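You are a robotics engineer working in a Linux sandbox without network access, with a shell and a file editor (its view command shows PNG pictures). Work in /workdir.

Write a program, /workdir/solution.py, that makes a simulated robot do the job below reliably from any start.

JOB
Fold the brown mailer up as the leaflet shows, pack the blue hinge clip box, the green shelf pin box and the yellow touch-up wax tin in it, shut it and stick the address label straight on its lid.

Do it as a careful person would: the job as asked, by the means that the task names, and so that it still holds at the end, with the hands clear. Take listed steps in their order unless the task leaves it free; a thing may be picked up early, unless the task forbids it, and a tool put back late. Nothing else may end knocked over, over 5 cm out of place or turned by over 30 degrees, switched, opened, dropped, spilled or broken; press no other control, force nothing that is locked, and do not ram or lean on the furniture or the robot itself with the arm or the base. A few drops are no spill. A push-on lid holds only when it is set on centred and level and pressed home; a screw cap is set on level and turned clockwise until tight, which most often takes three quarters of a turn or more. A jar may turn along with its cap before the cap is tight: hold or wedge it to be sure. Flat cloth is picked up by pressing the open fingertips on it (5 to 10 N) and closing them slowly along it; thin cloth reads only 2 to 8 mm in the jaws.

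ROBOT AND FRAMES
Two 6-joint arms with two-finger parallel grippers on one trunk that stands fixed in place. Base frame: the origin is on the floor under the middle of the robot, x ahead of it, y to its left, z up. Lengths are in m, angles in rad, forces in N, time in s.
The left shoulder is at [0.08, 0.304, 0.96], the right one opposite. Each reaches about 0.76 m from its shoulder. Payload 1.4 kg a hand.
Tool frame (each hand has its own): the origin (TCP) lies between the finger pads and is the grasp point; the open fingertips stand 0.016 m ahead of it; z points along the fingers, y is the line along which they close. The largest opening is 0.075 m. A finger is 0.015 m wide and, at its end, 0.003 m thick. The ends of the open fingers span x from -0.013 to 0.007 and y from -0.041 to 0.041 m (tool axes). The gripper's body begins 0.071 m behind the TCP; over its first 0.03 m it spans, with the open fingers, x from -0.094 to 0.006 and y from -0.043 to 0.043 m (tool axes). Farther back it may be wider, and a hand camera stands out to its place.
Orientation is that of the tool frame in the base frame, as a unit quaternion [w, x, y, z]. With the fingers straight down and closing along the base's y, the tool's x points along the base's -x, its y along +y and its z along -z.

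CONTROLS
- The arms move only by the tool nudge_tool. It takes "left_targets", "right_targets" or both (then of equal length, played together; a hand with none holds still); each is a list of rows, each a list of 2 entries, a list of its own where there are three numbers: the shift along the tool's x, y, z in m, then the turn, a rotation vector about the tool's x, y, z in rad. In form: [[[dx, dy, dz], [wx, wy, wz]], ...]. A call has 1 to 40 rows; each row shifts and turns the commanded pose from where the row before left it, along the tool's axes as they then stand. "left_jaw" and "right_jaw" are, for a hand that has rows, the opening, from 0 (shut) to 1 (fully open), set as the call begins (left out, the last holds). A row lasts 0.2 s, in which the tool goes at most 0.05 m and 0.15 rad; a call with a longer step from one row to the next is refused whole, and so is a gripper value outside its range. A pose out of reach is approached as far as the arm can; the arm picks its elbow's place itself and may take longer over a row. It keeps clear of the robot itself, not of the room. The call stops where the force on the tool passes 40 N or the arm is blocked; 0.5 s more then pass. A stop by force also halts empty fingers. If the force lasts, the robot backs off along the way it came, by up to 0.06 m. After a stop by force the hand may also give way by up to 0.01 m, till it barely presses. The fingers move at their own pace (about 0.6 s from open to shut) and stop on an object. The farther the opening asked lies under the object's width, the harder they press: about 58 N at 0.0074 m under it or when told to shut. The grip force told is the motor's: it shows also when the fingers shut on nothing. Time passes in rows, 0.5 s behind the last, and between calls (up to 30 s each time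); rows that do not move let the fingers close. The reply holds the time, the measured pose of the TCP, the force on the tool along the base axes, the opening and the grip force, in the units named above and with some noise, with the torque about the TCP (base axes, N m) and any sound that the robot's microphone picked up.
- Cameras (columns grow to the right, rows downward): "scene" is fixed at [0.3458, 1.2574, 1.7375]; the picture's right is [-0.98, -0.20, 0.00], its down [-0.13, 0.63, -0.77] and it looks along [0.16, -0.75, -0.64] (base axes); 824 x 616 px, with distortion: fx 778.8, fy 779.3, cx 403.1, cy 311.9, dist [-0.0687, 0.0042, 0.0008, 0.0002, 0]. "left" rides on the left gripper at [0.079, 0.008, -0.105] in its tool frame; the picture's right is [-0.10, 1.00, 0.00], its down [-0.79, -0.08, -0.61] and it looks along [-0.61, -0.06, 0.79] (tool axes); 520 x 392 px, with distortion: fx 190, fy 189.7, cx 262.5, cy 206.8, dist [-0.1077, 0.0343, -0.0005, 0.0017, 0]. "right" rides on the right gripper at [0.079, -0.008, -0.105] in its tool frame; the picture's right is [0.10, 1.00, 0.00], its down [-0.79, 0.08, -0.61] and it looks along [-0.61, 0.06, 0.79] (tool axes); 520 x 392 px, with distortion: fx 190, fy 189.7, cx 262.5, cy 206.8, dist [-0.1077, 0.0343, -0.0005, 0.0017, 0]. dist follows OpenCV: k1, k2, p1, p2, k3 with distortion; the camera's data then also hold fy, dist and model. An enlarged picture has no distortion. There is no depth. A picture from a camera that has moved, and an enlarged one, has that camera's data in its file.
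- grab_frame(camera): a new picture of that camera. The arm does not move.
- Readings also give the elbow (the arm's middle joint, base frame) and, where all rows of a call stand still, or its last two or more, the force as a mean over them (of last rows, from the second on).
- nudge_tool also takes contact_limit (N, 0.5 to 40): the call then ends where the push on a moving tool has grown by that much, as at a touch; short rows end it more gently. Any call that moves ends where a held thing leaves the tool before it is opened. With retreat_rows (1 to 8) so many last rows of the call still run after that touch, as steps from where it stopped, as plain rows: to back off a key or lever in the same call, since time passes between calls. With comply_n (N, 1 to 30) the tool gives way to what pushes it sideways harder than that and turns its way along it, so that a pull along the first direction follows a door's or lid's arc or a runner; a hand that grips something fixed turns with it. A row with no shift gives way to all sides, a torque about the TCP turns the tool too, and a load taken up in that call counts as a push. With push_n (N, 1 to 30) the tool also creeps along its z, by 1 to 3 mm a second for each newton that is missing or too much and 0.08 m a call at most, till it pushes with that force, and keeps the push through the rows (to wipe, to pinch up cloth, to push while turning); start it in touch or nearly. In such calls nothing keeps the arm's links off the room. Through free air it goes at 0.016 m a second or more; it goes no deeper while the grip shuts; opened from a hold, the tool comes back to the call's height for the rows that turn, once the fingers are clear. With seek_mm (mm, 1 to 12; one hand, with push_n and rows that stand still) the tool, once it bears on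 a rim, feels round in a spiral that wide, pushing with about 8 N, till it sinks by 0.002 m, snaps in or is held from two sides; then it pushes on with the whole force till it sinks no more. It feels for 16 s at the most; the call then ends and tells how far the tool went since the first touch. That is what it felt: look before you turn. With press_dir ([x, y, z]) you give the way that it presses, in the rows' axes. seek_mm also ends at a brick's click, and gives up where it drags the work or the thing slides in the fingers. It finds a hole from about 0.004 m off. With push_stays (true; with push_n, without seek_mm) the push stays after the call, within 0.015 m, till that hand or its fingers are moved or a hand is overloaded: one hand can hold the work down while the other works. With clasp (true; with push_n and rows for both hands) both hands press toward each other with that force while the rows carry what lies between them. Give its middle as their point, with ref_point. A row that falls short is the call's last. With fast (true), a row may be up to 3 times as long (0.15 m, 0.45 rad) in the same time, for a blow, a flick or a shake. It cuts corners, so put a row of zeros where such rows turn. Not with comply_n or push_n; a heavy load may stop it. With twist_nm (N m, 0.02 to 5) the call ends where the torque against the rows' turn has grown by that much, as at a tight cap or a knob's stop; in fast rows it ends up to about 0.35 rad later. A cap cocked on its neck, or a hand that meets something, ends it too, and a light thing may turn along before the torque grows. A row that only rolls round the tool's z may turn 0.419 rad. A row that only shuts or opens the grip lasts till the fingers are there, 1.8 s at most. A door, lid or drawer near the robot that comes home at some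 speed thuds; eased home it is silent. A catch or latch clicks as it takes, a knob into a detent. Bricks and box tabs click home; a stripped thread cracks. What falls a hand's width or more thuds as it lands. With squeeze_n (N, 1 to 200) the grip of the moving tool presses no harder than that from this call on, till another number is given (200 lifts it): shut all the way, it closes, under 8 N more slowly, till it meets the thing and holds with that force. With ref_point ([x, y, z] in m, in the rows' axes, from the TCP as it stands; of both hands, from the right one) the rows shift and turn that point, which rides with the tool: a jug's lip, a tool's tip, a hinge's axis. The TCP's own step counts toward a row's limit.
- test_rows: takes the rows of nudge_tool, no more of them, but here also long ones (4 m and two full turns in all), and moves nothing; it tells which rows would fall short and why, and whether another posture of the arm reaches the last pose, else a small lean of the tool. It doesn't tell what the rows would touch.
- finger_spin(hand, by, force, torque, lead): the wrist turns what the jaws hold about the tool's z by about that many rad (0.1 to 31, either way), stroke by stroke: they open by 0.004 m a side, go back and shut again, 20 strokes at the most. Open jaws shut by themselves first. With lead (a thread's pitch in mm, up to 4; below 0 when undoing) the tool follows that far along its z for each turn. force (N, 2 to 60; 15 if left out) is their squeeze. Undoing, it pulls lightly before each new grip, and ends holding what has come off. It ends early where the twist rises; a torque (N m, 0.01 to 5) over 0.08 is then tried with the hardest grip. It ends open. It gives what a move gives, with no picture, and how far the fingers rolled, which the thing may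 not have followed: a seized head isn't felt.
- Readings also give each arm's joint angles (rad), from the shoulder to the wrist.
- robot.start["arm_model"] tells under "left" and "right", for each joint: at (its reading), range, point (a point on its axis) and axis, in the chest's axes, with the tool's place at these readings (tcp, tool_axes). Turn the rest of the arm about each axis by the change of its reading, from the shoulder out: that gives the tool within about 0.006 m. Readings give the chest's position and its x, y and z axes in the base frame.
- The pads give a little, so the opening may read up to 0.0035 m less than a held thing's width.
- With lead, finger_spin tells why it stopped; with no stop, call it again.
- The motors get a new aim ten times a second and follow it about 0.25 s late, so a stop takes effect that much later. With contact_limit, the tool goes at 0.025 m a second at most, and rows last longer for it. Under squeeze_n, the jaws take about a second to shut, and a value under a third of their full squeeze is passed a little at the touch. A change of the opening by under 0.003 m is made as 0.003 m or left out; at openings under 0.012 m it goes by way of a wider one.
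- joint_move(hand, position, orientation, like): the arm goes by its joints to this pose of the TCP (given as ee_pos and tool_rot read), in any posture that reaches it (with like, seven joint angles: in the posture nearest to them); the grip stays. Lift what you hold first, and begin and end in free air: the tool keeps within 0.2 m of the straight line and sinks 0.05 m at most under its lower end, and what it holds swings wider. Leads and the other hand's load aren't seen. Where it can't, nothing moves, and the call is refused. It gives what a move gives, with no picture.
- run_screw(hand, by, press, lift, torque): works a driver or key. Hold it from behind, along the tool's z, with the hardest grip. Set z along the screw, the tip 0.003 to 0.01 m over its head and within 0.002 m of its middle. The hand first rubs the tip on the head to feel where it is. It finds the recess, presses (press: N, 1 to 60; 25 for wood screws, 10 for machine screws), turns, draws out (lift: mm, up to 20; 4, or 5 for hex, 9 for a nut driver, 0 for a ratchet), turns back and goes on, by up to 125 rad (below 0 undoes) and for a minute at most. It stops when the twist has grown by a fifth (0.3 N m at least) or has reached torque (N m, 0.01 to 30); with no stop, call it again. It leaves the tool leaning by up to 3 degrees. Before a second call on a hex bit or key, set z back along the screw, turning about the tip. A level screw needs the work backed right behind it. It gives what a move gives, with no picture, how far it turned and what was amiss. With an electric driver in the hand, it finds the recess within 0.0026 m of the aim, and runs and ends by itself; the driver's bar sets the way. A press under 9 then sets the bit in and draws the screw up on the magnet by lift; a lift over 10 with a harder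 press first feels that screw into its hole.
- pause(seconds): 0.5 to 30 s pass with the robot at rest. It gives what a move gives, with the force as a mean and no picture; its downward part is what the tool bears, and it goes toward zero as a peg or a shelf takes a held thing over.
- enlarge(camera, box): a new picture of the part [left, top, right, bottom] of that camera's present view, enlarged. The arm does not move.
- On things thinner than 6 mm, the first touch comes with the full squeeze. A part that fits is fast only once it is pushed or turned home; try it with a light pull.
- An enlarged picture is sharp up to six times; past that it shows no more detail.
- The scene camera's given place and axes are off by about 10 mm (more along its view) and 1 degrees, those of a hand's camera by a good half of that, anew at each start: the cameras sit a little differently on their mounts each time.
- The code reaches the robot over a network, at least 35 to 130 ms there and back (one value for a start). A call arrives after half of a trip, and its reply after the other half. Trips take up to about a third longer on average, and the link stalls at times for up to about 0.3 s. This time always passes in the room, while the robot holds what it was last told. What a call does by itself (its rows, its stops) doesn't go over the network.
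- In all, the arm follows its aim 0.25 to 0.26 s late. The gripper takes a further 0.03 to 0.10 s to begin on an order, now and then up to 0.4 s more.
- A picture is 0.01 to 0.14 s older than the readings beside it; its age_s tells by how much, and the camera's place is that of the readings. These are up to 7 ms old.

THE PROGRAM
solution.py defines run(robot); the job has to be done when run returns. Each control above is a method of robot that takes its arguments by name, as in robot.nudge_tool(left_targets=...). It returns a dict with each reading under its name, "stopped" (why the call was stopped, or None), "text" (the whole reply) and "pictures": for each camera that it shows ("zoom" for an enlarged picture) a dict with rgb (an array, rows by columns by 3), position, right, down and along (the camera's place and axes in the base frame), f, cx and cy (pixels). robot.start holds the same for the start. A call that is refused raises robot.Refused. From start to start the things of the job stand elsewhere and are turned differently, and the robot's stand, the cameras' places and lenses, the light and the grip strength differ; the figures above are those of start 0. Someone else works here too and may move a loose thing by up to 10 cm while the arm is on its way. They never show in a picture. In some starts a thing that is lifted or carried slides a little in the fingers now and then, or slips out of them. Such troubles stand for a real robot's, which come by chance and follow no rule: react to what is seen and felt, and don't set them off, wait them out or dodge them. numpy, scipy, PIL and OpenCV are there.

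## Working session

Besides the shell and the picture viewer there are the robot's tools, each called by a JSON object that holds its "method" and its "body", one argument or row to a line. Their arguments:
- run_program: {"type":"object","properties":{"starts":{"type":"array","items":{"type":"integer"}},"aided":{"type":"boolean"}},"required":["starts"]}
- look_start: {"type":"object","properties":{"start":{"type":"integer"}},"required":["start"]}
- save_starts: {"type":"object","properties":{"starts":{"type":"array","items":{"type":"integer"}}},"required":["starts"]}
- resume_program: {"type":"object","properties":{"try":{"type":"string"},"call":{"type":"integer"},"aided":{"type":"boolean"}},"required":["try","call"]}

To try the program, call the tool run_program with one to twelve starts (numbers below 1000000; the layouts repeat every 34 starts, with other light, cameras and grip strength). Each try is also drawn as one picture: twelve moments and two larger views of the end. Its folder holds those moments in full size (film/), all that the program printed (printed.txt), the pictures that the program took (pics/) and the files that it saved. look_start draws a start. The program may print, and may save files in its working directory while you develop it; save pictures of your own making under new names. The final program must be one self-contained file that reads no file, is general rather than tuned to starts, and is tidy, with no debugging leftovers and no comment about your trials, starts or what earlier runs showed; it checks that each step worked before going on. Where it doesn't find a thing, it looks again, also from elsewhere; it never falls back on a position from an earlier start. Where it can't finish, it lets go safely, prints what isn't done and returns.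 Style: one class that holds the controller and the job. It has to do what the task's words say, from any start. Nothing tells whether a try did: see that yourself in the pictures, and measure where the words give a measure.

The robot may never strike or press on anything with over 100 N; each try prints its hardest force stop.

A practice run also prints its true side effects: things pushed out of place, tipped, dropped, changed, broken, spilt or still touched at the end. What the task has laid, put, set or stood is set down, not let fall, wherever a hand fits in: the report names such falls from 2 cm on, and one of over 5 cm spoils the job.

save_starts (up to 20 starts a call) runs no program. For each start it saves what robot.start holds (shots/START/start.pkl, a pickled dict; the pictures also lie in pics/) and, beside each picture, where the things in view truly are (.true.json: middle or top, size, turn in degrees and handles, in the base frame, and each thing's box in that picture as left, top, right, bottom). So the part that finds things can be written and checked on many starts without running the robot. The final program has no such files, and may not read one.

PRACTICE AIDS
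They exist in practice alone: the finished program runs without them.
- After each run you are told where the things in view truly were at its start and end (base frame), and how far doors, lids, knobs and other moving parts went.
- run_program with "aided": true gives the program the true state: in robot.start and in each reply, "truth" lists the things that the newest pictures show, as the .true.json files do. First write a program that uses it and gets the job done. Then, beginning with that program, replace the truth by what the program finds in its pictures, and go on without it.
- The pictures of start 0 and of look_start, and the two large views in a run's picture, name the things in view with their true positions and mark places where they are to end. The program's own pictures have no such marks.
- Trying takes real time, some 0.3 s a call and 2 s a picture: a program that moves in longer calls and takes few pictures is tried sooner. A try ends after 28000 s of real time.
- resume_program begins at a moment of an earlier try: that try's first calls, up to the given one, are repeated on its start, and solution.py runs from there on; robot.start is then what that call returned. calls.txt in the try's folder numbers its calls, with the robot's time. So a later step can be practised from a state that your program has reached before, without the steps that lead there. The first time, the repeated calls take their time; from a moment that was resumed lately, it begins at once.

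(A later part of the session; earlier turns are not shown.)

```bash
cd /workdir && cat src/a_base.py src/b_mailer.py src/c_zplan.py; cat ed.py summ.py
```

```text
"""Folds a roll-end mailer from its flat blank, packs three things in it, shuts it and labels it.

The box frame lies on the bench under the middle of the mailer's base: X to the right seen from the front wall,
Y toward the lid, Z up. Lengths are in m, forces in N, fold angles and headings in degrees.
"""
import re
from contextlib import suppress
from types import SimpleNamespace

import cv2
import numpy as np
from scipy.optimize import least_squares
from scipy.spatial.transform import Rotation

HANDS = ('left', 'right')
SIDE = {'left': -1, 'right': 1}
OTHER = {'left': 'right', 'right': 'left'}
BENCH = 0.74
CARD = 0.003
OPENING = 0.075
TIP = np.array([-0.001, 0, 0.016])
PALM_EDGE = np.array([0.006, 0, -0.071])
JOINTS = [0, 1, 3, 4, 5, 6]
STIFFNESS = np.array([80, 80, 80, 10, 10, 10.0])
FLEX = np.array([3.3, 0.4, 1.8, 6, 5.5, 6]) * 1e-3
FRICTION_LAG = np.array([4, 13, 7, 6, 7, 7]) * 1e-3
STRAIGHTEST = 0.7
BODY_CORNER = np.array([0.12, 0.836])
HAND_BALLS = ((0, -0.04, 0.008, 0.012), (0, 0.04, 0.008, 0.012), (0.087, 0, -0.118, 0.026), (-0.045, 0, -0.08, 0.075),
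              (-0.044, 0, -0.2, 0.08))
UP = np.array([0, 0, 1.0])


# ---------------------------------------------------------------- poses

def unit(v):
    v = np.asarray(v, float)
    return v / np.linalg.norm(v)


def cos_sin(deg):
    return np.cos(np.radians(deg)), np.sin(np.radians(deg))


def rexp(w):
    return cv2.Rodrigues(np.asarray(w, float).reshape(3, 1))[0]


def rlog(R):
    return Rotation.from_matrix(R).as_rotvec()


def turn_z(deg):
    return rexp([0, 0, np.radians(deg)])


def pose(R=np.eye(3), p=(0, 0, 0)):
    M = np.eye(4)
    M[:3, :3], M[:3, 3] = R, p
    return M


def on_bench(x, y, heading):
    return pose(turn_z(heading), [x, y, BENCH])


def heading_of(M):
    return np.degrees(np.arctan2(M[1, 0], M[0, 0]))


def wrap(deg, period=360):
    return (deg + period / 2) % period - period / 2


def inverse(M):
    return pose(M[:3, :3].T, -M[:3, :3].T @ M[:3, 3])


def apply(M, points):
    return np.asarray(points, float) @ M[:3, :3].T + M[:3, 3]


def nearest_rotation(A):
    U, _, V = np.linalg.svd(A)
    return U @ V


def axes(z, x):
    """The rotation with this z axis whose x axis is nearest to x."""
    z = unit(z)
    x = unit(np.asarray(x, float) - z * np.dot(x, z))
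    return np.column_stack([x, np.cross(z, x), z])


def lean(toward, tilt):
    """A direction that points down and leans by tilt toward the given heading."""
    (ca, sa), (ct, st) = cos_sin(toward), cos_sin(tilt)
    return np.array([st * ca, st * sa, -ct])


def tip_at(p, R, point=TIP):
    return pose(R, np.asarray(p, float) - R @ point)


def between(A, B, s):
    R = A[:3, :3] @ rexp(s * rlog(A[:3, :3].T @ B[:3, :3]))
    return tip_at((1 - s) * apply(A, TIP) + s * apply(B, TIP), R)


def gap(A, B):
    """How far the fingertip goes and the tool turns from one pose to the other."""
    return np.linalg.norm(apply(A, TIP) - apply(B, TIP)), np.linalg.norm(rlog(A[:3, :3].T @ B[:3, :3]))


# ---------------------------------------------------------------- arm model

def arm_model(data, chest):
    limits = np.array(data['range'])[JOINTS]
    limits[2, 0] = STRAIGHTEST / 2
    return SimpleNamespace(
        at=np.array(data['at'])[JOINTS], limits=limits,
        points=np.array(data['point'])[JOINTS] + chest, axes=np.array([unit(data['axis'][j]) for j in JOINTS]),
        tool=pose(nearest_rotation(np.array(data['tool_axes']).T), np.array(data['tcp']) + chest))


def forward(model, q):
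    """The tool's pose, its Jacobian and the joints' places."""
    G, places, directions = np.eye(4), np.zeros((6, 3)), np.zeros((6, 3))
    for i in range(6):
        places[i], directions[i] = G[:3, :3] @ model.points[i] + G[:3, 3], G[:3, :3] @ model.axes[i]
        R = rexp(model.axes[i] * (q[i] - model.at[i]))
        G = G @ pose(R, model.points[i] - R @ model.points[i])
    M = G @ model.tool
    return M, np.vstack([np.cross(directions, M[:3, 3] - places).T, directions.T]), places


def solve_joints(model, M, q, margin=0.0):
    """Joint angles near q for the pose M, and the error that is left."""
    for _ in range(40):
        F, J, _ = forward(model, q)
        e = np.r_[M[:3, 3] - F[:3, 3], 0.2 * rlog(M[:3, :3] @ F[:3, :3].T)]
        if np.abs(e).max() < 1e-4:
            break
        J[3:] *= 0.2
        d = np.linalg.solve(J.T @ J + 1e-4 * np.eye(6), J.T @ e)
        if d[2] < 0 and q[2] <= model.limits[2, 0] + margin:
            J[:, 2] = 0
            d = np.linalg.solve(J.T @ J + 1e-4 * np.eye(6), J.T @ e)
        q = np.clip(q + d * min(1, 0.5 / np.abs(d).max()), model.limits[:, 0] + margin, model.limits[:, 1] - margin)
    return q, np.linalg.norm(e)


# ---------------------------------------------------------------- the mailer

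WALL_Y, EAR_X, OUTER_X, TOP_X, INNER_X, RIM_X = 0.0555, 0.0947, 0.0982, 0.1574, 0.1642, 0.221
LID_Y, WING_X, TUCK_Y = 0.1145, 0.087, 0.222
WALL_SPAN, LID_SPAN, SIDE_FACE = LID_Y - WALL_Y, TUCK_Y - LID_Y, OUTER_X + CARD / 2


def mirrored(outline):
    return [(-x, y) for x, y in outline][::-1]


def rounded(cx, cy, r, first, last, n):
    return [(cx + r * np.cos(a), cy + r * np.sin(a)) for a in np.radians(np.linspace(first, last, n))]


def cut_panels():
    """Each panel's parent, a point on its crease, the crease's axis and its outline in the flat blank."""
    def both(half):
        return half + mirrored(half)
    table = {
        'base': (None, None, None, both([(OUTER_X, -WALL_Y), (OUTER_X, WALL_Y)])),
        'front wall': ('base', (0, -WALL_Y), (-1, 0),
                       both(rounded(0, -0.114, 0.0105, 70, 0, 3) + [(EAR_X, -0.114), (EAR_X, -WALL_Y)])),
        'back wall': ('base', (0, WALL_Y), (1, 0), both([(EAR_X, WALL_Y), (EAR_X, LID_Y)])),
        'lid': ('back wall', (0, LID_Y), (1, 0), both([(WING_X, LID_Y), (WING_X, TUCK_Y)])),
        'tuck flap': ('lid', (0, TUCK_Y), (1, 0), both([(0.0825, TUCK_Y)] + rounded(0.0585, 0.252, 0.024, 0, 90, 5)))}
    ear = [(EAR_X, 0.0587), (0.147, 0.0587), (0.147, 0.097), (0.124, 0.111), (EAR_X, 0.1125)]
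    wing = [(WING_X, 0.117), (0.1, 0.121), (0.115, 0.133), (0.128, 0.149), (0.137, 0.162), (0.137, 0.198),
            (WING_X, 0.216)]
    for hand, s in SIDE.items():
        for name, parent, x, outline in (
                ('front ear', 'front wall', EAR_X, [(x, -y) for x, y in ear][::-1]),
                ('back ear', 'back wall', EAR_X, ear),
                ('outer wall', 'base', OUTER_X, [(OUTER_X, -0.057), (TOP_X, -0.057), (TOP_X, 0.057), (OUTER_X, 0.057)]),
                ('wall top', f'{hand} outer wall', TOP_X,
                 [(TOP_X, -0.055), (INNER_X, -0.055), (INNER_X, 0.055), (TOP_X, 0.055)]),
                ('inner wall', f'{hand} wall top', INNER_X,
                 [(INNER_X, -0.0535), (RIM_X, -0.05), (RIM_X, 0.05), (INNER_X, 0.0535)]),
                ('wing', 'lid', WING_X, wing)):
            table[f'{hand} {name}'] = (parent, (s * x, 0), (0, -s), outline if s > 0 else mirrored(outline))
    return {name: SimpleNamespace(parent=row[0], point=row[1], axis=row[2], outline=row[3])
            for name, row in table.items()}


PANELS = cut_panels()
NAMES = list(PANELS)
CUT, CREASE, SLOT, SLIT, FOLD, FLUTES = range(6)


def carried_by(name):
    return [] if name == 'base' else carried_by(PANELS[name].parent) + [name]


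def panel_frames(angles):
    """Where each panel's part of the flat blank lies in the box frame at these fold angles."""
    frames = {'base': np.eye(4)}
    for name in NAMES[1:]:
        panel = PANELS[name]
        R, p = rexp(np.radians(angles.get(name, 0)) * np.array([*panel.axis, 0])), np.array([*panel.point, CARD / 2])
        frames[name] = frames[panel.parent] @ pose(R, p - R @ p)
    return frames


def rim_pieces(step=0.012):
    """The panels' rims in short pieces: each one's panel, ends, kind and the panel beyond it."""
    rows = []

    def add(panel, a, b, kind, beyond=-1):
        n = max(1, round(np.linalg.norm(np.subtract(b, a)) / step))
        points = np.linspace(a, b, n + 1)
        rows.extend((panel, *points[i], *points[i + 1], kind, beyond) for i in range(n))

    def on_crease(panel, ends):
        return all(abs((x - panel.point[0]) * panel.axis[1] - (y - panel.point[1]) * panel.axis[0]) < 1e-5
                   for x, y in ends)

    for k, (name, panel) in enumerate(PANELS.items()):
        for ends in zip(panel.outline, panel.outline[1:] + panel.outline[:1]):
            children = [j for j, p in enumerate(PANELS.values()) if p.parent == name and on_crease(p, ends)]
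            if panel.parent and on_crease(panel, ends):
                add(k, *ends, CREASE, NAMES.index(panel.parent))
            elif children:
                add(k, *ends, CREASE, children[0])
            elif np.linalg.norm(np.subtract(*ends)) > 0.004:
                add(k, *ends, SLIT if all(abs(x) < 0.158 and 0.056 < abs(y) < 0.059 for x, y in ends) else CUT)
    for sx in (1, -1):
        for sy in (1, -1):
            slot = [(sx * x, sy * y) for x, y in ((0.089, 0.0175), (0.089, 0.041), (0.094, 0.041), (0.094, 0.0175))]
            slot = slot[::sx * sy]
            for ends in zip(slot, slot[1:] + slot[:1]):
                add(0, *ends, SLOT)
    rows = np.array(rows)
    a, b = rows[:, 1:3], rows[:, 3:5]
    along = (b - a) / np.linalg.norm(b - a, axis=1)[:, None]
    return SimpleNamespace(panel=rows[:, 0].astype(int), a=a, b=b, outward=np.c_[along[:, 1], -along[:, 0]],
                           kind=rows[:, 5].astype(int), beyond=rows[:, 6].astype(int))


RIMS = rim_pieces()
HULLS = [cv2.convexHull(np.float32(p.outline))[:, 0].astype(float) for p in PANELS.values()]
CARRIES = {hinge: np.array([hinge in carried_by(n) for n in NAMES]) for hinge in NAMES[1:]}


def behind_card(points, eye, frames):
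    """Which points lie behind a panel, seen from the eye."""
    hidden = np.zeros(len(points), bool)
    for frame, hull in zip(frames, HULLS):
        p, e = (apply(inverse(frame), x) - UP * CARD / 2 for x in (points, eye))
        k = np.nonzero((p[:, 2] * e[2] < 0) & (np.abs(p[:, 2]) > 0.002))[0]
        x = p[k, :2] + (e[:2] - p[k, :2]) * (p[k, 2] / (p[k, 2] - e[2]))[:, None]
        d = np.roll(hull, -1, 0) - hull
        d /= np.linalg.norm(d, axis=1)[:, None]
        hidden[k] |= (d[:, 0] * (x[:, None, 1] - hull[:, 1]) - d[:, 1] * (x[:, None, 0] - hull[:, 0]) > -0.001).all(1)
    return hidden


# ---------------------------------------------------------------- the other things

LABEL, FEEDER, LEAFLET = (0.06, 0.08), (0.12, 0.118, 0.075), (0.42, 0.193)
LEAFLET_SLOPE = np.array([0, 0.454, 0.891])
FEEDER_BEHIND, LID_Z, LABEL_X, LABEL_TILT, LABEL_DROOP = 0.043, 0.0605, 0.02, 50, 46


def flat_item(name, size, tilts, berths, shove=0.0, lid=None):
    """An item whose frame lies under its middle; the jaws close along its y. Of the round tin only the lid has colour.

    The fingers carry it into the box at one of the tilts. A berth tells the X and Y at which it is lowered, the height
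    of what it comes to lie on, and the X and Y at which it is set down. It is then shoved so far to the right.
    """
    half = np.array(size[:2]) / 2
    rim = rounded(0, 0, half[0], 0, 340, 18) if lid else [half * (a, b) for a in (-1, 1) for b in (-1, 1)]
    return SimpleNamespace(name=name, colour=name.split()[0], size=size, round=bool(lid), radius=np.linalg.norm(rim[0]),
                           corners=np.array([(*p, size[2] - z) for p in rim for z in (0, lid or size[2])]),
                           tilts=tilts, berths=berths, shove=shove)


ITEMS = (flat_item('blue hinge clip box', (0.09, 0.052, 0.018), (35, 39, 30), shove=0.015, berths=(
             (0.028, 0.002, 0, 0.032, 0.006), (0.02, 0.007, 0, 0.032, 0.008), (0.02, -0.004, 0, 0.032, 0.002))),
         flat_item('green shelf pin box', (0.044, 0.064, 0.016), (46, 43), (
             (-0.025, 0.018, 0, -0.025, 0.034), (-0.031, 0.024, 0, -0.029, 0.034), (0.03, 0.018, 0.018, 0.03, 0.018))),
         flat_item('yellow touch-up wax tin', (0.048, 0.048, 0.016), (25,), lid=0.007, berths=(
             (-0.026, -0.021, 0, -0.026, -0.015), (-0.029, -0.026, 0, -0.029, -0.019),
             (-0.026, -0.015, 0, -0.026, -0.012), (0.035, -0.018, 0.018, 0.035, -0.014))))


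def label_attitude(camera, skew, tilt=LABEL_TILT):
    """The fingers' attitude in the label's frame."""
    return axes(lean(90, tilt), [camera, 0, 0]) @ rexp([0, np.radians(skew * camera), 0])

def laying(grip, slope, reach=0.066, up=0.0):
    """The hand's pose in the box frame while the label slopes down from the jaws to its far end's place on the lid."""
    c, s = cos_sin(slope)
    return tip_at([LABEL_X, 0.04 - reach * c, LID_Z + reach * s + up], label_attitude(*grip[:2]))




# ---------------------------------------------------------------- room on the bench

# Patches of the box frame (X from, X to, Y from, Y to) that the card or a low hand takes up.
BLANK = ((-RIM_X, RIM_X, -0.053, 0.053), (-0.147, 0.147, -0.114, 0.112), (-0.137, 0.137, 0.112, 0.2),
         (-0.083, 0.083, 0.2, 0.26), (-0.07, 0.07, 0.26, 0.276))
OPEN_SIDES = ((-RIM_X, RIM_X, -0.065, 0.065),)
ONE_SIDE_OPEN = ((-RIM_X, 0.1, -0.065, 0.065),)
WALL_WORK = ((-0.3, 0, -0.16, 0.2), (0, 0.19, -0.12, 0.04))
EAR_WORK = ((0, 0.31, -0.16, 0.16),)
RIGHT_WORK = EAR_WORK + ((0, 0.365, -0.18, 0.08),)
LEFT_WORK = ((-0.31, 0, -0.09, 0.05), (0, 0.16, -0.2, 0.1))
# How far back the left arm comes, reckoned on the bench along the leaflet's slope, while it raises the back wall.
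BACK_WORK = ((-0.39, -0.12, 0, 0.21),)


def outline_of(M, size):
    corners = [(sx * size[0] / 2, sy * size[1] / 2) for sx in (-1, 1) for sy in (-1, 1)]
    return apply(M, np.pad(along_outline(corners, 48)[0], ((0, 0), (0, 1))))


def stages_of(route, count=12):
    return [between(a, b, u) for a, b in zip(route, route[1:]) for u in np.linspace(0, 1, count)] or route


def distances(points, boxes, patches):
    """How far each point lies outside the nearest of the patches, with the box at any of these poses."""
    local, patches = np.array([apply(inverse(box), points)[:, :2] for box in boxes]), np.array(patches)[:, None, None]
    beyond = np.maximum(patches[..., ::2] - local, local - patches[..., 1::2])
    return (np.linalg.norm(np.maximum(beyond, 0), axis=3) + np.minimum(beyond.max(3), 0)).min((0, 1))


def plan_places(start, label, leaflet):
    """Where the mailer is to lie for its back wall, front wall, right ears, right side and the rest, and its way there."""
    feeder = np.r_[outline_of(label @ pose(p=[0, FEEDER_BEHIND, 0]), FEEDER), outline_of(label, LABEL)]
    stand, nearest = outline_of(leaflet, LEAFLET), min(start[0, 3] - 0.04, leaflet[0, 3] - 0.36)

    def first_clear(routes, *needs):
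        """The first route that leaves each obstacle's points their room to the patches, or the one that lacks least."""
        def lack(route):
            stages = stages_of(route)
            return sum(weight * max(0, room - distances(points, stages, patches).min())
                       for points, patches, room, weight in needs)
        return min(routes, key=lack)

    def place(x, heading, rate, least, most, patches):
        row = [[on_bench(max(x, nearest), y, heading + rate * y)] for y in np.arange(least, most, 0.01)]
        return first_clear(row, (feeder, patches, 0.015, 1))[0]
    walls = place(0.415, -87, 70, -0.02, 0.21, BLANK + WALL_WORK)
    right = place(0.42, -90, 30, walls[1, 3], 0.28, RIGHT_WORK)
    ears = right if right[1, 3] < 0.2 else place(0.42, -90, 40, walls[1, 3], 0.28, EAR_WORK)
    rest = place(0.44, -88, 0, -0.02, 0.15, LEFT_WORK)
    others = [on_bench(max(0.395, nearest), y, max(heading, 70 * y - 87))
              for y in np.arange(-0.06, 0.145, 0.01) for heading in (-90, -78, -70, -62)]
    back = first_clear([[M] for M in [walls] + sorted(others, key=lambda M: np.dot(gap(M, walls), (1, 0.2)))],
                       (feeder, BLANK + WALL_WORK, 0.015, 4), (stand, BLANK, 0.01, 4), (stand, BACK_WORK, 0.02, 1))[0]
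    vias = [pose(p=[x, y, 0]) @ back for x in (0, max(0.34, nearest) - back[0, 3]) for y in np.arange(-0.04, 0.1, 0.01)]
    routes = [[start, back]] + [[start, pose(start[:3, :3], via[:3, 3]), via, back]
                                for via in sorted(vias, key=lambda via: gap(via, back)[0])]
    route = first_clear(routes, *((points, BLANK, min(0.012, distances(points, [start, back], BLANK).min() - 0.002), 1)
                                  for points in (feeder, stand)))
    return SimpleNamespace(route=route, back=back, walls=walls, ears=ears, right=right, rest=rest)


def room_left(points, plan):
    """How far each point lies from all that the plan takes up."""
    return np.min([distances(points, stages_of(route), patches) for route, patches in (
        (plan.route, BLANK), ([plan.back, plan.walls], WALL_WORK), ([plan.back, plan.walls, plan.right], OPEN_SIDES),
        ([plan.right, plan.rest], ONE_SIDE_OPEN), ([plan.rest], LEFT_WORK))], 0)
def sub(f,*pairs):
    f='/workdir/src/'+f+'.py'; s=open(f).read()
    for a,b in zip(pairs[::2],pairs[1::2]):
        assert s.count(a)>=1,(f,a[:60]); s=s.replace(a,b)
    open(f,'w').write(s)
def cut(f,a,b,new):
    f='/workdir/src/'+f+'.py'; s=open(f).read(); i=s.index(a); j=s.index(b,i) if b else len(s); open(f,'w').write(s[:i]+new+s[j:])
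import sys,glob,re
for d in sorted(glob.glob(f'/workdir/runs/{int(sys.argv[1]):03d}_*'),key=lambda d:int(d.split('start')[-1])):
    L=open(d+'/log.txt').read().split('\n'); ck=[(l.split()[1],int(l.split()[3])) for l in L if l.startswith('== ')]
    last=0; o=[]
    for n,c in ck: o.append(f'{n}:{c-last}'); last=c
    stops=[re.search(r'(\d+ N|blocked|out of reach)',l) for l in L if '!!' in l and 'left the tool' not in l and 'heard' not in l]
    err=[l for l in L if 'Unfinished:' in l or 'Error' in l or 'Refused' in l]
    end=[re.sub(r' l\[.*','',l) for l in L if ' end ' in l]
    print(d.split('start')[-1],' '.join(o),'|',','.join(m[1] if m else '?' for m in stops),'|',(err or end or [''])[-1][-75:])
```

```bash
cd /workdir && cat src/c_vision.py
```

```text
# ---------------------------------------------------------------- pictures

WIDTHS = (12, 9, 6, 4, 3, 2, 1.5, 1.5)


def make_view(picture):
    """A picture with its camera, its log brightness and colours, and where it shows the dark hands."""
    rgb = picture['rgb']
    told = pose(nearest_rotation(np.column_stack([picture[k] for k in ('right', 'down', 'along')])),
                picture['position'])
    log = np.log(cv2.GaussianBlur(rgb.astype(np.float32), (0, 0), 0.7) + 4)
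    bright = log.mean(2)
    brown = cv2.GaussianBlur(log[..., 0] - 0.5 * log[..., 1] - 0.5 * log[..., 2], (0, 0), 0.7)
    level, block = np.percentile(bright, 75), np.ones((7, 7), np.uint8)
    dark = ((bright < level - 0.85) & (brown < np.percentile(brown, 75) - 0.08)) | (bright < level - 1.3)
    dark = cv2.dilate(cv2.morphologyEx(np.uint8(dark), cv2.MORPH_OPEN, block), block)
    return SimpleNamespace(
        rgb=rgb, told=told, prior=told, pose=told, size=np.array(rgb.shape[1::-1]),
        focal=np.array([picture['f'], picture.get('fy', picture['f'])]), centre=np.array([picture['cx'], picture['cy']]),
        dist=np.array(picture.get('dist', np.zeros(5)), float), layers=np.dstack([bright, brown, np.float32(dark)]),
        red=log[..., 0] - log[..., 1], green=log[..., 1] - log[..., 2])


def project(view, points):
    d = (np.asarray(points, float) - view.pose[:3, 3]) @ view.pose[:3, :3]
    depth = np.maximum(d[..., 2], 1e-3)
    x, y = d[..., 0] / depth, d[..., 1] / depth
    k1, k2, p1, p2, _ = view.dist
    r2 = np.minimum(x * x + y * y, 6)
    g = 1 + k1 * r2 + k2 * r2 * r2
    return np.stack([x * g + 2 * p1 * x * y + p2 * (r2 + 2 * x * x),
                     y * g + p1 * (r2 + 2 * y * y) + 2 * p2 * x * y], -1) * view.focal + view.centre


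def in_picture(view, uv, margin=4):
    return ((uv > margin) & (uv < view.size - 1 - margin)).all(-1)


def sample(image, uv, fill=1):
    flat = np.clip(uv, -1e4, 1e4).astype(np.float32).reshape(uv.shape[0], -1, 2)
    out = cv2.remap(image, flat[..., 0], flat[..., 1], cv2.INTER_LINEAR, borderValue=(fill,) * 4)
    return out.reshape(uv.shape[:-1] + image.shape[2:])


def level_grid(x_range, y_range, z, cell):
    """Points of a level plane, rows along x and columns along y."""
    x, y = np.meshgrid(np.arange(*x_range, cell), np.arange(*y_range, cell), indexing='ij')
    return np.dstack([x, y, np.full_like(x, z)])


def blank_candidates(view, count=10, cell=0.005):
    """Poses at which the flat blank's outline lies best on the steps from bench colour to card colour."""
    grid = level_grid((-0.05, 0.95), (-0.55, 0.65), BENCH, cell)
    layers = sample(view.layers, project(view, grid))
    seen = np.float32(layers[..., 2] < 0.05)
    weight = cv2.GaussianBlur(seen, (0, 0), 1.2)
    brown = cv2.GaussianBlur(layers[..., 1] * seen, (0, 0), 1.2) / (weight + 1e-3)
    slope = np.dstack(np.gradient(brown)) * (weight > 0.6)[..., None]
    slope = cv2.GaussianBlur(slope / np.hypot(np.linalg.norm(slope, axis=2), 0.008)[..., None], (0, 0), 1.2)
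    cut = RIMS.kind == CUT
    middle, outward = (RIMS.a + RIMS.b)[cut] / 2, RIMS.outward[cut]
    spectra = [np.fft.rfft2(slope[..., i]) for i in range(2)]
    headings, scores = np.arange(-180, 180, 5), []
    for heading in headings:
        R = turn_z(heading)[:2, :2]
        stamp = np.zeros(slope.shape)
        np.add.at(stamp, tuple((np.round(middle @ R.T / cell).astype(int) % slope.shape[:2]).T), -outward @ R.T)
        scores.append(np.fft.irfft2(sum(spectra[i] * np.conj(np.fft.rfft2(stamp[..., i])) for i in range(2)),
                                    slope.shape[:2]))
    scores = np.array(scores)
    scores[:, (np.abs(grid[..., 0] - 0.43) > 0.27) | (np.abs(grid[..., 1] - 0.06) > 0.36)] = -np.inf
    found = []
    for _ in range(count):
        k, i, j = np.unravel_index(scores.argmax(), scores.shape)
        found.append(on_bench(*grid[i, j, :2], headings[k]))
        scores[np.abs(wrap(headings - headings[k])) < 8, max(i - 3, 0):i + 4, max(j - 3, 0):j + 4] = -np.inf
    return found


def visible_rims(view, frames):
    """The rim pieces that the view shows: index, ends, kind and on which side alone card lies, if on one."""
    eye, M = view.pose[:3, 3], frames[RIMS.panel]
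    to_eye = np.einsum('nji,nj->ni', M[:, :3, :3], eye - M[:, :3, 3])
    to_eye -= np.c_[(RIMS.a + RIMS.b) / 2, np.full(len(M), CARD / 2)]
    from_above, facing = to_eye[:, 2] > 0, (to_eye[:, :2] * RIMS.outward).sum(1) > 0
    bent = (M[:, :3, 2] * frames[RIMS.beyond][:, :3, 2]).sum(1) < np.cos(np.radians(12))
    kind = np.where((RIMS.kind == CREASE) & bent, FOLD, RIMS.kind)
    steep = np.abs(to_eye[:, 2]) / np.linalg.norm(to_eye, axis=1)
    kind = np.where((kind == CUT) & ((to_eye[:, :2] * RIMS.outward).sum(1) > 2 * np.abs(to_eye[:, 2])), FLUTES, kind)
    height = np.where(kind == FLUTES, CARD / 2, np.where(from_above ^ (facing & (kind == CUT)), CARD, 0))
    a, b = (np.einsum('nij,nj->ni', M[:, :3, :3], np.c_[end, height]) + M[:, :3, 3] for end in (RIMS.a, RIMS.b))
    middle = (a + b) / 2
    k = np.nonzero(in_picture(view, project(view, a)) & in_picture(view, project(view, b))
                   & ((middle - eye) @ view.pose[:3, 2] > 0.03) & ((kind != CREASE) | (RIMS.beyond < RIMS.panel))
                   & ((steep > 0.06) | (kind == FLUTES)))[0]
    k = k[~behind_card(middle[k], eye, frames)]
    ray = middle[k] - eye
    aside = np.cross(b[k] - a[k], ray)
    aside *= (0.018 * np.linalg.norm(ray, axis=1) / np.linalg.norm(aside, axis=1))[:, None]
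    card = behind_card(eye + 3 * np.r_[ray + aside, ray - aside], eye, frames).reshape(2, -1).astype(int)
    return k, a[k], b[k], kind[k], card[0] - card[1]


def edge_strength(view, a, b, kind, side, reach):
    """How much each line across a rim piece looks like that rim, pixel by pixel, and whether it is in the clear."""
    ua, ub = project(view, a), project(view, b)
    length = np.linalg.norm(ub - ua, axis=1)
    normal = (ub - ua)[:, ::-1] * [1, -1] / np.maximum(length, 1e-6)[:, None]
    uv = (ua[:, None, None] + (ub - ua)[:, None, None] * np.linspace(0.1, 0.9, 5)[:, None, None]
          + normal[:, None, None] * np.arange(-reach - 3, reach + 4)[:, None])
    samples = sample(view.layers, uv)
    bright, brown, dark = np.moveaxis(samples.mean(1), 2, 0)
    rough = np.abs(np.diff(samples[..., 0], 2, axis=1)).mean(1)
    ripple = rough[:, 3:-3] - np.maximum(rough[:, 6:], rough[:, :-6])
    step = np.abs(bright[:, 4:-2] - bright[:, 2:-4])
    colour = (brown[:, 4:-2] - brown[:, 2:-4]) * side[:, None]
    groove = (bright[:, 6:] + bright[:, :-6]) / 2 - (bright[:, 2:-4] + bright[:, 3:-3] + bright[:, 4:-2]) / 3

    def level(x):
        return np.maximum(x, 0) / (1 + np.maximum(x, 0))
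    kind = kind[:, None]
    strength = np.select([kind == FLUTES, side[:, None] != 0, (kind == CREASE) | (kind == SLIT)],
                         [level(np.maximum(groove / 0.07, ripple / 0.05)), 0.6 * level(colour / 0.02) + 0.4 * level(step / 0.08), level(groove / 0.03)],
                         level(step / 0.06))
    return strength, dark[:, 3:-3] < 0.1, normal, np.clip(length / 6, 0.2, 1.5)


def fit_mailer(views, box, angles, free=None, box_slack=(0.01, 0.05), camera_slack=(0.002, 0.006),
               widths=WIDTHS):
    """Moves the box, the free creases (name: slack in degrees) and the cameras till the rims lie on the edges seen."""
    free, angles = free or {}, dict(angles)
    first = 3 + len(free)
    slack = np.r_[box_slack[0], box_slack, np.radians(list(free.values())),
                  np.tile(np.repeat(camera_slack, 3), len(views))]
    moved = np.zeros(len(slack))
    result = SimpleNamespace(box=box, angles=angles, score=0, count=0, poses=[v.prior for v in views])
    for view in views:
        view.pose = view.prior
    for width in widths:
        local, reach, parts = panel_frames(angles), int(2.5 * width + 2), []
        frames = np.array([box @ local[n] for n in NAMES])
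        for i, view in enumerate(views):
            k, a, b, kind, side = visible_rims(view, frames)
            if len(k) < 3:
                continue
            strength, clear, normal, weight = edge_strength(view, a, b, kind, side, reach)
            P = (a + b) / 2
            G = np.stack([((project(view, P + e) - project(view, P)) * normal).sum(1) for e in np.eye(3) * 1e-4], 1) * 1e4
            J = np.zeros((len(k), len(slack)))
            J[:, :2], J[:, 2] = G[:, :2], np.cross(P - box[:3, 3], G)[:, 2]
            for c, name in enumerate(free):
                M, panel = box @ local[name], PANELS[name]
                lever = np.cross(P - apply(M, [*panel.point, CARD / 2]), G)
                J[:, 3 + c] = CARRIES[name][RIMS.panel[k]] * (lever @ M[:3, :3] @ [*panel.axis, 0])
            J[:, first + 6 * i:first + 6 * i + 6] = -np.c_[G, np.cross(P - view.pose[:3, 3], G)]
            parts.append((J, strength ** 2 * clear, weight, clear[:, reach], k))
        if not parts:
            return result
        J, strength, weight, clear, k = (np.concatenate(x) for x in zip(*parts))
        offsets, step = np.arange(-reach, reach + 1), np.zeros(len(slack))
        for _ in range(6):
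            near = np.exp(-0.5 * ((offsets - (J @ step)[:, None]) / width) ** 2)
            mass = (strength * near).sum(1)
            target = (strength * near * offsets).sum(1) / (mass + 1e-9)
            w = weight * mass / (mass + 0.03 * near.sum(1) + 0.1) / (width ** 2 + 1) / 2
            information = J.T @ (w[:, None] * J) + np.diag(slack ** -2.0)
            step = np.linalg.solve(information, J.T @ (w * target) - moved / slack ** 2)
        moved += step
        box = pose(rexp(UP * step[2]) @ box[:3, :3], box[:3, 3] + [*step[:2], 0])
        for c, name in enumerate(free):
            angles[name] = angles.get(name, 0) + np.degrees(step[3 + c])
        for view, c in zip(views, step[first:].reshape(-1, 6)):
            view.pose = pose(rexp(c[3:]) @ view.pose[:3, :3], view.pose[:3, 3] + c[:3])
    hit = np.sqrt((strength * (np.abs(offsets - (J @ step)[:, None]) < 1.6)).max(1))
    weight = weight * clear
    result.box, result.poses, result.covariance = box, [v.pose for v in views], np.linalg.inv(information)
    result.score, result.count = (hit * weight).sum() / (weight.sum() + 5), weight.sum()
    result.hit, result.weight, result.panel = hit, weight, RIMS.panel[k]
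    return result


def evidence(fit):
    return (fit.score - 0.3) * fit.count


def scan_crease(views, box, angles, name, span, step=2.5):
    """The angles within the span at which the rims that this crease carries lie best on edges, best first."""
    tried = np.arange(span[0], span[1] + 1, step)
    support = np.zeros(len(tried))
    for i, angle in enumerate(tried):
        local = panel_frames({**angles, name: angle})
        frames = np.array([box @ local[n] for n in NAMES])
        for view in views:
            _, a, b, kind, side = visible_rims(view, frames)
            if len(a):
                strength, clear, _, weight = edge_strength(view, a, b, kind, side, 2)
                support[i] += (((strength * clear).max(1) - 0.33) * weight * clear[:, 2]).sum()
    padded = np.r_[-np.inf, support, -np.inf]
    peaks = np.nonzero((support >= padded[:-2]) & (support >= padded[2:]))[0]
    return tried[peaks[np.argsort(-support[peaks])]]


def measure_mailer(views, box, angles, spans, guess=(), slack=(0.008, 0.06)):
    """The box's pose and the angles of the creases named, each of which lies near its guess or anywhere in its span."""
    free, angles = {**dict.fromkeys(guess, 6), **dict.fromkeys(spans, 12)}, {**angles, **dict(guess)}
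    best = max((fit_mailer(views, box, angles, free, slack, widths=WIDTHS[first:]) for first in (0, 3, 5)), key=evidence)
    for name, span in [*spans.items()] * min(len(spans), 2):
        for view, placed in zip(views, best.poses):
            view.pose = placed
        fits = [fit_mailer(views, best.box, {**best.angles, name: angle}, free, slack, widths=(2, 1.5, 1.5))
                for angle in scan_crease(views, best.box, best.angles, name, span)[:2]]
        best = max([best] + fits, key=evidence)
    return best


def search_mailer(views, box, angles):
    """The pose of the partly folded mailer, anywhere within a hand's breadth of where it was."""
    shifts = [(x, y) for x in np.arange(-0.1, 0.11, 0.025) for y in np.arange(-0.1, 0.11, 0.025) if np.hypot(x, y) < 0.115]
    starts = [pose(p=[*shift, 0]) @ box @ pose(turn_z(turn)) for shift in shifts for turn in (0, -20, 20)]
    fits = [fit_mailer(views, start, angles, None, (0.03, 0.25), widths=(12, 7, 4, 1.5)) for start in starts]
    return max(fits, key=evidence).box


def colour_inside(view, box, colour, z):
    """The area that shows the colour within the box's walls, taken at this height."""
    cell = 0.002
    level = apply(box, level_grid((-0.086, 0.086), (-0.05, 0.05), z, cell))
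    return (sample(colour_share(view, colour), project(view, level), 0) > 0.5).sum() * cell ** 2


def locate_blank(view):
    """The flat blank anywhere in a view whose camera is known only roughly."""
    fits = [fit_mailer([view], box, {}, box_slack=(0.03, 0.15), camera_slack=(0.012, 0.05),
                       widths=(9, 7, 5, 4, 3, 2, 1.5, 1.5)) for box in blank_candidates(view)]
    return max(fits, key=evidence)


def climb(score, start, steps, rounds):
    """A pattern search for the highest score, with steps that are halved in each round."""
    x, best = np.array(start, float), score(start)
    for scale in 0.5 ** np.arange(rounds):
        for _ in range(12):
            tried = [x + way * scale * step for step in np.diag(steps) for way in (1, -1)]
            scores = [score(t) for t in tried]
            if max(scores) <= best:
                break
            x, best = tried[int(np.argmax(scores))], max(scores)
    return x, best


def along_outline(corners, step):
    """Evenly spread points on the convex outline of plane points, and the outward normals there."""
    a = cv2.convexHull(np.float32(corners))[:, 0]
    d = np.roll(a, -1, 0) - a
    length = np.linalg.norm(d, axis=1)
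    ends = np.cumsum(length)
    at = (np.arange(step) + 0.5) / step * ends[-1]
    k = np.searchsorted(ends, at)
    way = d[k] / length[k, None]
    return a[k] + way * (at - ends[k] + length[k])[:, None], way[:, ::-1] * [1, -1]


def colour_share(view, colour):
    """From 0 to 1, how much each pixel has of an item's colour."""
    r, g = view.red, view.green
    value = {'blue': np.minimum(-r - g, -2 * r), 'green': np.minimum(-2 * r, g - r),
             'yellow': np.minimum(g - 1.5 * r, g + 2 * r - 0.3)}[colour]
    return np.clip((value - 0.12) / 0.4, 0, 1)


def item_layers(view, item):
    """The share of the item's colour, and where something dark may hide the item."""
    share = colour_share(view, item.colour)
    return np.dstack([share, view.layers[..., 2] * (cv2.dilate(share, np.ones((9, 9))) < 0.5)])


def item_contrast(view, layers, item, place, reach):
    """How well the item's outline at this place parts its colour from the rest, within so many pixels."""
    points, normals = along_outline(project(view, apply(place, item.corners)), 72)
    across = sample(layers, points[:, None] + normals[:, None] * reach * np.array([-1, -0.4, 0.4, 1])[:, None])
    clear = across[..., 1].max(1) < 0.3
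    return ((across[..., 0] @ [0.5, 0.5, -0.5, -0.5]) * clear).sum() / (clear.sum() + 0.35 * (~clear).sum())


def locate_item(view, item, near=None, floor=BENCH):
    """Where the item's outline lies best on its colour: its pose, the score and its size in pixels."""
    layers = item_layers(view, item)
    span = ((0.1, 0.8), (-0.45, 0.8)) if near is None else [(c - 0.13, c + 0.13) for c in near[:2]]
    grid = level_grid(*span, floor + 0.8 * item.size[2], 0.004)
    seen = sample(layers, project(view, grid), 0)[..., 0] * ((grid - view.pose[:3, 3]) @ view.pose[:3, 2] > 0.03)
    blobs = cv2.GaussianBlur(np.float32(seen), (0, 0), 4) - 0.8 * cv2.GaussianBlur(np.float32(seen), (0, 0), 12)

    def placed(x):
        return pose(turn_z(x[2]), [x[0], x[1], floor])

    def contrast(reach):
        return lambda x: item_contrast(view, layers, item, placed(x), reach)

    found = SimpleNamespace(pose=None, score=0, pixels=0)
    for _ in range(3):
        i, j = np.unravel_index(blobs.argmax(), blobs.shape)
        if blobs[i, j] < 0.08:
            break
        blobs[max(i - 12, 0):i + 13, max(j - 12, 0):j + 13] = 0
        pixels = item.size[1] * view.focal[0] / np.linalg.norm(grid[i, j] - view.pose[:3, 3])
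        x, _ = max((climb(contrast(pixels / 5), [*grid[i, j, :2], heading], (0.006, 0.006, 12), 2)
                    for heading in ((0,) if item.round else (0, 45, 90, 135))), key=lambda result: result[1])
        x, score = climb(contrast(max(3, pixels / 12)), x, (0.002, 0.002, 4), 4)
        if score > found.score:
            found = SimpleNamespace(pose=placed(x), score=score, pixels=pixels)
    return found


def locate_label(view, z=FEEDER[2] + BENCH):
    """Where the bright label lies on the feeder's dark top: its pose and the score."""
    cell, bright, warmth = 0.004, view.layers[..., 0], view.red + view.green
    grid = level_grid((0.15, 0.85), (-0.6, 0.1), z, cell)
    level, uv = np.percentile(bright, 75), project(view, grid)
    uv[(grid - view.pose[:3, 3]) @ view.pose[:3, 2] < 0.03] = -9
    white = np.clip(bright - level + 0.6, 0, 0.7) / 0.7 * np.clip((np.percentile(warmth, 80) - warmth - 0.05) / 0.15, 0, 1)
    white = cv2.morphologyEx(sample(np.float32(white), uv, 0), cv2.MORPH_CLOSE, np.ones((3, 3)))
    dark = sample(np.float32(np.clip((level - 0.2 - bright) / 0.45, 0, 1)), uv, 0.5)

    def least(plan, heading, spots, size):
        smooth = cv2.blur(plan, (size, size))
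        shifts = np.array(spots) @ turn_z(heading)[:2, :2].T / cell
        return np.min([np.roll(smooth, -np.round(shift).astype(int), (0, 1)) for shift in shifts], 0)

    headings = np.arange(-180, 180, 6)
    inside = [(x, y) for x in (-0.018, 0.018) for y in (-0.025, 0, 0.028)]
    around = [(x, y) for x in (-0.044, 0.044) for y in (0.003, 0.03, 0.06, 0.085)] + [(0, 0.055), (0, 0.085)]
    scores = np.array([least(white, h, inside, 5) * least(dark, h, around, 3) for h in headings])
    k, i, j = np.unravel_index(scores.argmax(), scores.shape)
    found = fit_label(view, pose(turn_z(headings[k]), grid[i, j]), True)
    found.score = scores.max() * (found.score > 0.2)
    return found


def fit_label(view, guess, on_feeder):
    """The pose near the guess at which the label's outline parts bright from dark best, and that contrast."""
    points, normals = along_outline([(sx * LABEL[0] / 2, sy * LABEL[1] / 2) for sx in (-1, 1) for sy in (-1, 1)], 140)
    backed = points[:, 1] > (-0.006 if on_feeder else -1)

    def placed(x):
        return pose(turn_z(x[2]), [x[0], x[1], guess[2, 3]])

    def contrast(x, reach):
        across = points[backed, None] + normals[backed, None] * reach * np.array([-1, -0.4, 0.4, 1])[:, None]
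        levels = sample(view.layers[..., 0], project(view, apply(placed(x), np.pad(across, ((0, 0), (0, 0), (0, 1))))))
        return (np.exp(levels - 5.5) @ [0.5, 0.5, -0.5, -0.5]).mean()

    pixel = np.linalg.norm(guess[:3, 3] - view.pose[:3, 3]) / view.focal[0]
    x, _ = climb(lambda x: contrast(x, 0.008), [*guess[:2, 3], heading_of(guess)], (0.003, 0.003, 4), 2)
    x, score = climb(lambda x: contrast(x, max(0.003, 2 * pixel)), x, (0.001, 0.001, 2), 4)
    return SimpleNamespace(pose=placed(x), score=score)


def locate_leaflet(views):
    """Where the leaflet's stand is, from the pale foot and sides of its sheet against the bench: its pose and the score."""
    half, foot = LEAFLET[0] / 2, np.array([0, -LEAFLET[1] / 2, 0])
    rim = [(foot + [x, 0, 0], -LEAFLET_SLOPE) for x in np.linspace(-half, half, 18)[1:-1]]
    rim += [(foot + [s * half, 0, 0] + up * LEAFLET_SLOPE, [s, 0, 0]) for s, top in ((1, 0.12), (-1, 0.05))
            for up in np.arange(0.02, top, 0.015)]
    points, normals = (np.array(column) for column in zip(*rim))
    layers = []
    for view in views:
        warmth = view.red + view.green
        layers.append(np.dstack([np.clip((np.percentile(warmth, 80) - warmth - 0.1) / 0.15, 0, 1), view.layers[..., 2]]))

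    def contrast(x, reach):
        across = apply(on_bench(*x), points[:, None] + normals[:, None] * reach * np.array([-1, -0.3, 0.3, 1])[:, None])
        seen = np.concatenate([sample(pale, project(view, across)) for view, pale in zip(views, layers)])
        clear = seen[..., 1].max(1) < 0.3
        return (seen[..., 0] @ [0.5, 0.5, -0.5, -0.5] * clear).sum() / (clear.sum() + 0.3 * (~clear).sum())

    starts = [(x, y, h) for x in np.arange(0.62, 0.95, 0.03) for y in np.arange(0.2, 0.56, 0.05) for h in (-102, -90, -78)]
    x, _ = max((climb(lambda x: contrast(x, 0.025), start, (0.015, 0.025, 5), 2)
                for start in sorted(starts, key=lambda x: -contrast(x, 0.04))[:4]), key=lambda result: result[1])
    x, score = climb(lambda x: contrast(x, 0.01), x, (0.005, 0.008, 2), 3)
    return SimpleNamespace(pose=on_bench(*x), score=score)


def bench_map(views, box):
    """For each cell of PLAN, whether one of the views shows the bench's wood or card there."""
    near = np.linalg.norm(PLAN - box[:3, 3] - [0.1, 0, 0], axis=2) < 0.35
    wood = np.zeros(near.shape, bool)
    for view in views:
        uv = project(view, PLAN)
        clear = (sample(view.layers, uv)[..., 2] < 0.05) & ((PLAN - view.pose[:3, 3]) @ view.pose[:3, 2] > 0.03)
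        warmth = sample(view.red + view.green, uv)
        if (clear & near).sum() > 200:
            wood |= clear & (warmth > np.median(warmth[clear & near]) - 0.17)
    return wood


PLAN = level_grid((0.1, 0.85), (-0.55, 0.8), BENCH, 0.01)
```

```bash
cd /workdir && python3 summ.py 93; for s in 2 5 7 9 10 12 14 17 18 19 20 21; do echo "--- $s"; awk '/== shut/{p=1} p' runs/093_start$s/log.txt | grep -E "grip|around|shut|left " | head -14; done
```

```text
2 room:87 dragged:52 walls:108 ears:77 rside:57 sides:53 packed:111 wings:54 flaps:24 shut:19 held:44 | out of reach | 710 end 0.27 [2 3 0] -3 label [22 3 60] yaw-1 tilt2 [58 62]
5 room:46 dragged:13 walls:123 ears:85 rside:53 sides:53 packed:122 wings:52 flaps:23 shut:25 held:10 |  | 629 end 0.23 [-2 -0 0] -2 label [20 -2 60] yaw-1 tilt2 [58 62]
7 room:63 dragged:39 walls:132 ears:87 rside:78 sides:57 packed:87 wings:52 flaps:23 shut:20 held:62 | blocked,out of reach,out of reach,out of reach,out of reach,out of reach,out of reach,out of reach,out of reach,out of reach | 724 end 0.21 [-0 11 0] 2 label [18 10 60] yaw0 tilt2 [58 62]
9 room:62 dragged:73 walls:121 ears:92 rside:91 sides:40 packed:94 wings:70 flaps:23 shut:21 held:11 |  | 724 end 0.17 [3 3 0] 1 label [23 -0 60] yaw1 tilt2 [58 62]
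10 room:42 dragged:70 walls:101 ears:86 rside:77 sides:41 packed:89 wings:52 flaps:23 shut:20 held:13 |  | 640 end 0.29 [8 5 0] -2 label [28 2 60] yaw-1 tilt2 [58 62]
12 room:73 dragged:11 walls:99 ears:77 rside:67 sides:53 packed:84 wings:52 flaps:23 shut:20 held:24 |  | 609 end 0.27 [-8 6 0] 3 label [13 4 60] yaw2 tilt2 [58 62]
14 room:42 dragged:11 walls:110 ears:75 rside:76 sides:53 packed:106 wings:60 flaps:23 shut:22 held:13 | out of reach | 615 end 0.27 [4 7 0] -4 label [24 4 60] yaw-2 tilt2 [58 62]
17 room:67 dragged:42 walls:121 ears:86 rside:96 sides:53 packed:109 wings:52 flaps:23 shut:20 held:10 |  | 705 end 0.27 [6 -2 0] 2 label [21 -3 60] yaw1 tilt2 [58 63]
18 room:29 dragged:11 walls:151 ears:87 rside:57 sides:53 packed:119 wings:54 flaps:23 shut:20 held:30 | 40 N | 659 end 0.26 [3 9 0] 0 label [26 6 60] yaw-2 tilt2 [58 62]
19 room:58 dragged:18 walls:101 ears:82 rside:57 sides:53 packed:100 wings:85 flaps:24 shut:56 |  | <run_path>.Unfinished: the label is not to be seen
20 room:66 dragged:31 walls:131 ears:77 rside:53 sides:53 packed:128 wings:52 flaps:23 shut:21 held:10 |  | 671 end 0.27 [-0 5 0] 1 label [20 6 60] yaw0 tilt2 [58 62]
21 room:58 dragged:129 walls:113 ears:77 rside:203 sides:53 packed:91 wings:52 flaps:23 shut:21 held:24 | 11 N | 870 end 0.24 [1 -1 0] -1 label [20 -3 60] yaw-2 tilt2 [58 62]
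--- 2
== shut call 642 t=1093
642 grip (-1, 0, 50) -62   dbox[-1 1 -0]
669 around r tip[264 -127 82] err[2 -0 3] F[-1 2 -1] f3  dbox[-0 0 -1]
670 shut 0.0 r tip[263 -126 82] err[2 1 3] F[-0 1 -0] f4  dbox[-0 0 -1]
673 left 0.49 0.94 0.0   dbox[-0 0 -1]
676 grip (-1, 0, 50) -62   dbox[-0 0 -1]
682 around r tip[262 -128 78] err[1 -1 -1] F[-0 2 -2] f3  dbox[-0 0 -1]
683 shut 0.0003 r tip[260 -124 85] err[-0 3 6] F[0 3 -3] f8  dbox[-0 0 -1]
686 left 0.03 0.00 0.0002   dbox[-0 0 -1]
--- 5
== shut call 595 t=1060
595 grip (1, 0, 50) -88   dbox[-3 11 1]
601 around r tip[290 177 78] err[-0 -1 -1] F[0 -0 -0] f5  dbox[-3 11 1]
602 shut 0.0003 r tip[290 185 90] err[-1 7 11] F[0 0 -1] f4  dbox[-3 11 1]
605 left 0.00 0.00 0.0003   dbox[-3 11 1]
--- 7
== shut call 638 t=1139
638 grip (-1, 0, 50) -62   dbox[-6 15 0]
696 around r tip[244 -199 79] err[0 0 -0] F[-0 1 -0] f4  dbox[0 15 -0]
697 shut 0.0002 r tip[246 -194 86] err[2 5 7] F[-1 4 -5] f6  dbox[0 15 -0]
700 left 0.01 0.00 0.0   dbox[0 15 -0]
--- 9
== shut call 687 t=1257
687 grip (1, 0, 50) -88   dbox[-12 -2 2]
694 around r tip[216 28 77] err[2 -2 -2] F[1 1 -1] f4  dbox[-12 -2 2]
695 shut 0.0005 r tip[216 31 84] err[2 1 5] F[0 2 -3] f5  dbox[-12 -2 2]
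698 left 0.03 0.00 0.0005   dbox[-12 -2 2]
--- 10
== shut call 601 t=1104
601 grip (1, 20, 50) -88   dbox[-10 -2 2]
610 around r tip[223 -83 80] err[-6 1 1] F[-1 -1 1] f4  dbox[-10 -2 2]
611 shut 0.0003 r tip[224 -82 84] err[-4 2 5] F[-0 -0 -1] f5  dbox[-10 -2 2]
614 left 0.00 0.00 0.0003   dbox[-10 -2 2]
--- 12
== shut call 559 t=1009
559 grip (-1, 0, 50) -70   dbox[1 9 -0]
579 around r tip[258 -227 79] err[9 4 0] F[0 -10 6] f3  dbox[4 6 -2]
580 shut 0.0002 r tip[258 -224 82] err[9 7 3] F[0 -10 5] f3  dbox[4 6 -2]
583 left 0.00 0.00 0.0002   dbox[4 6 -2]
--- 14
== shut call 578 t=1045
578 grip (1, 0, 50) -88   dbox[-3 10 0]
587 around r tip[237 -76 81] err[-2 -0 2] F[0 2 -1] f4  dbox[-3 10 0]
588 shut 0.0002 r tip[237 -69 87] err[-3 6 8] F[0 2 -2] f5  dbox[-3 10 0]
591 left 0.00 0.00 0.0002   dbox[-3 10 0]
--- 17
== shut call 669 t=1163
669 grip (1, 20, 35) -88   dbox[-4 11 0]
675 around r tip[238 -144 78] err[1 -3 -1] F[1 1 -2] f4  dbox[-4 11 0]
676 shut 0.0004 r tip[239 -139 85] err[1 3 6] F[0 1 -3] f4  dbox[-4 11 0]
679 left 0.13 0.00 0.0004   dbox[-4 11 0]
--- 18
== shut call 604 t=1096
604 grip (-1, 0, 50) -62   dbox[8 -1 -2]
630 around r tip[280 -89 83] err[1 1 4] F[-0 2 -1] f3  dbox[6 -8 -2]
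631 shut 0.0 r tip[280 -83 89] err[1 7 10] F[0 1 -1] f3  dbox[6 -8 -2]
634 left 0.03 0.00 0.0   dbox[6 -8 -2]
--- 19
== shut call 634 t=1193
634 grip (1, 20, 35) -88   dbox[12 18 -1]
641 around r tip[231 -152 77] err[1 -1 -2] F[0 -0 0] f3  dbox[12 18 -1]
642 shut 0.0002 r tip[233 -150 86] err[2 1 7] F[0 0 -2] f4  dbox[12 18 -1]
645 left 0.15 0.34 0.0002   dbox[12 18 -1]
--- 20
== shut call 635 t=1124
635 grip (1, 0, 50) -88   dbox[-7 18 1]
641 around r tip[287 -25 78] err[3 -0 -1] F[-0 -2 1] f4  dbox[-7 18 1]
642 shut 0.0004 r tip[287 -18 86] err[3 7 7] F[-0 -3 1] f4  dbox[-7 18 1]
645 left 0.01 0.00 0.0004   dbox[-7 18 1]
--- 21
== shut call 820 t=1483
820 grip (-1, 0, 50) -70   dbox[-9 8 2]
840 around r tip[266 -240 76] err[-5 -3 -3] F[0 5 -3] f3  dbox[-6 10 0]
841 shut 0.0005 r tip[269 -235 85] err[-1 3 6] F[0 7 -7] f7  dbox[-6 10 0]
844 left 0.01 0.00 0.0005   dbox[-6 10 0]
```

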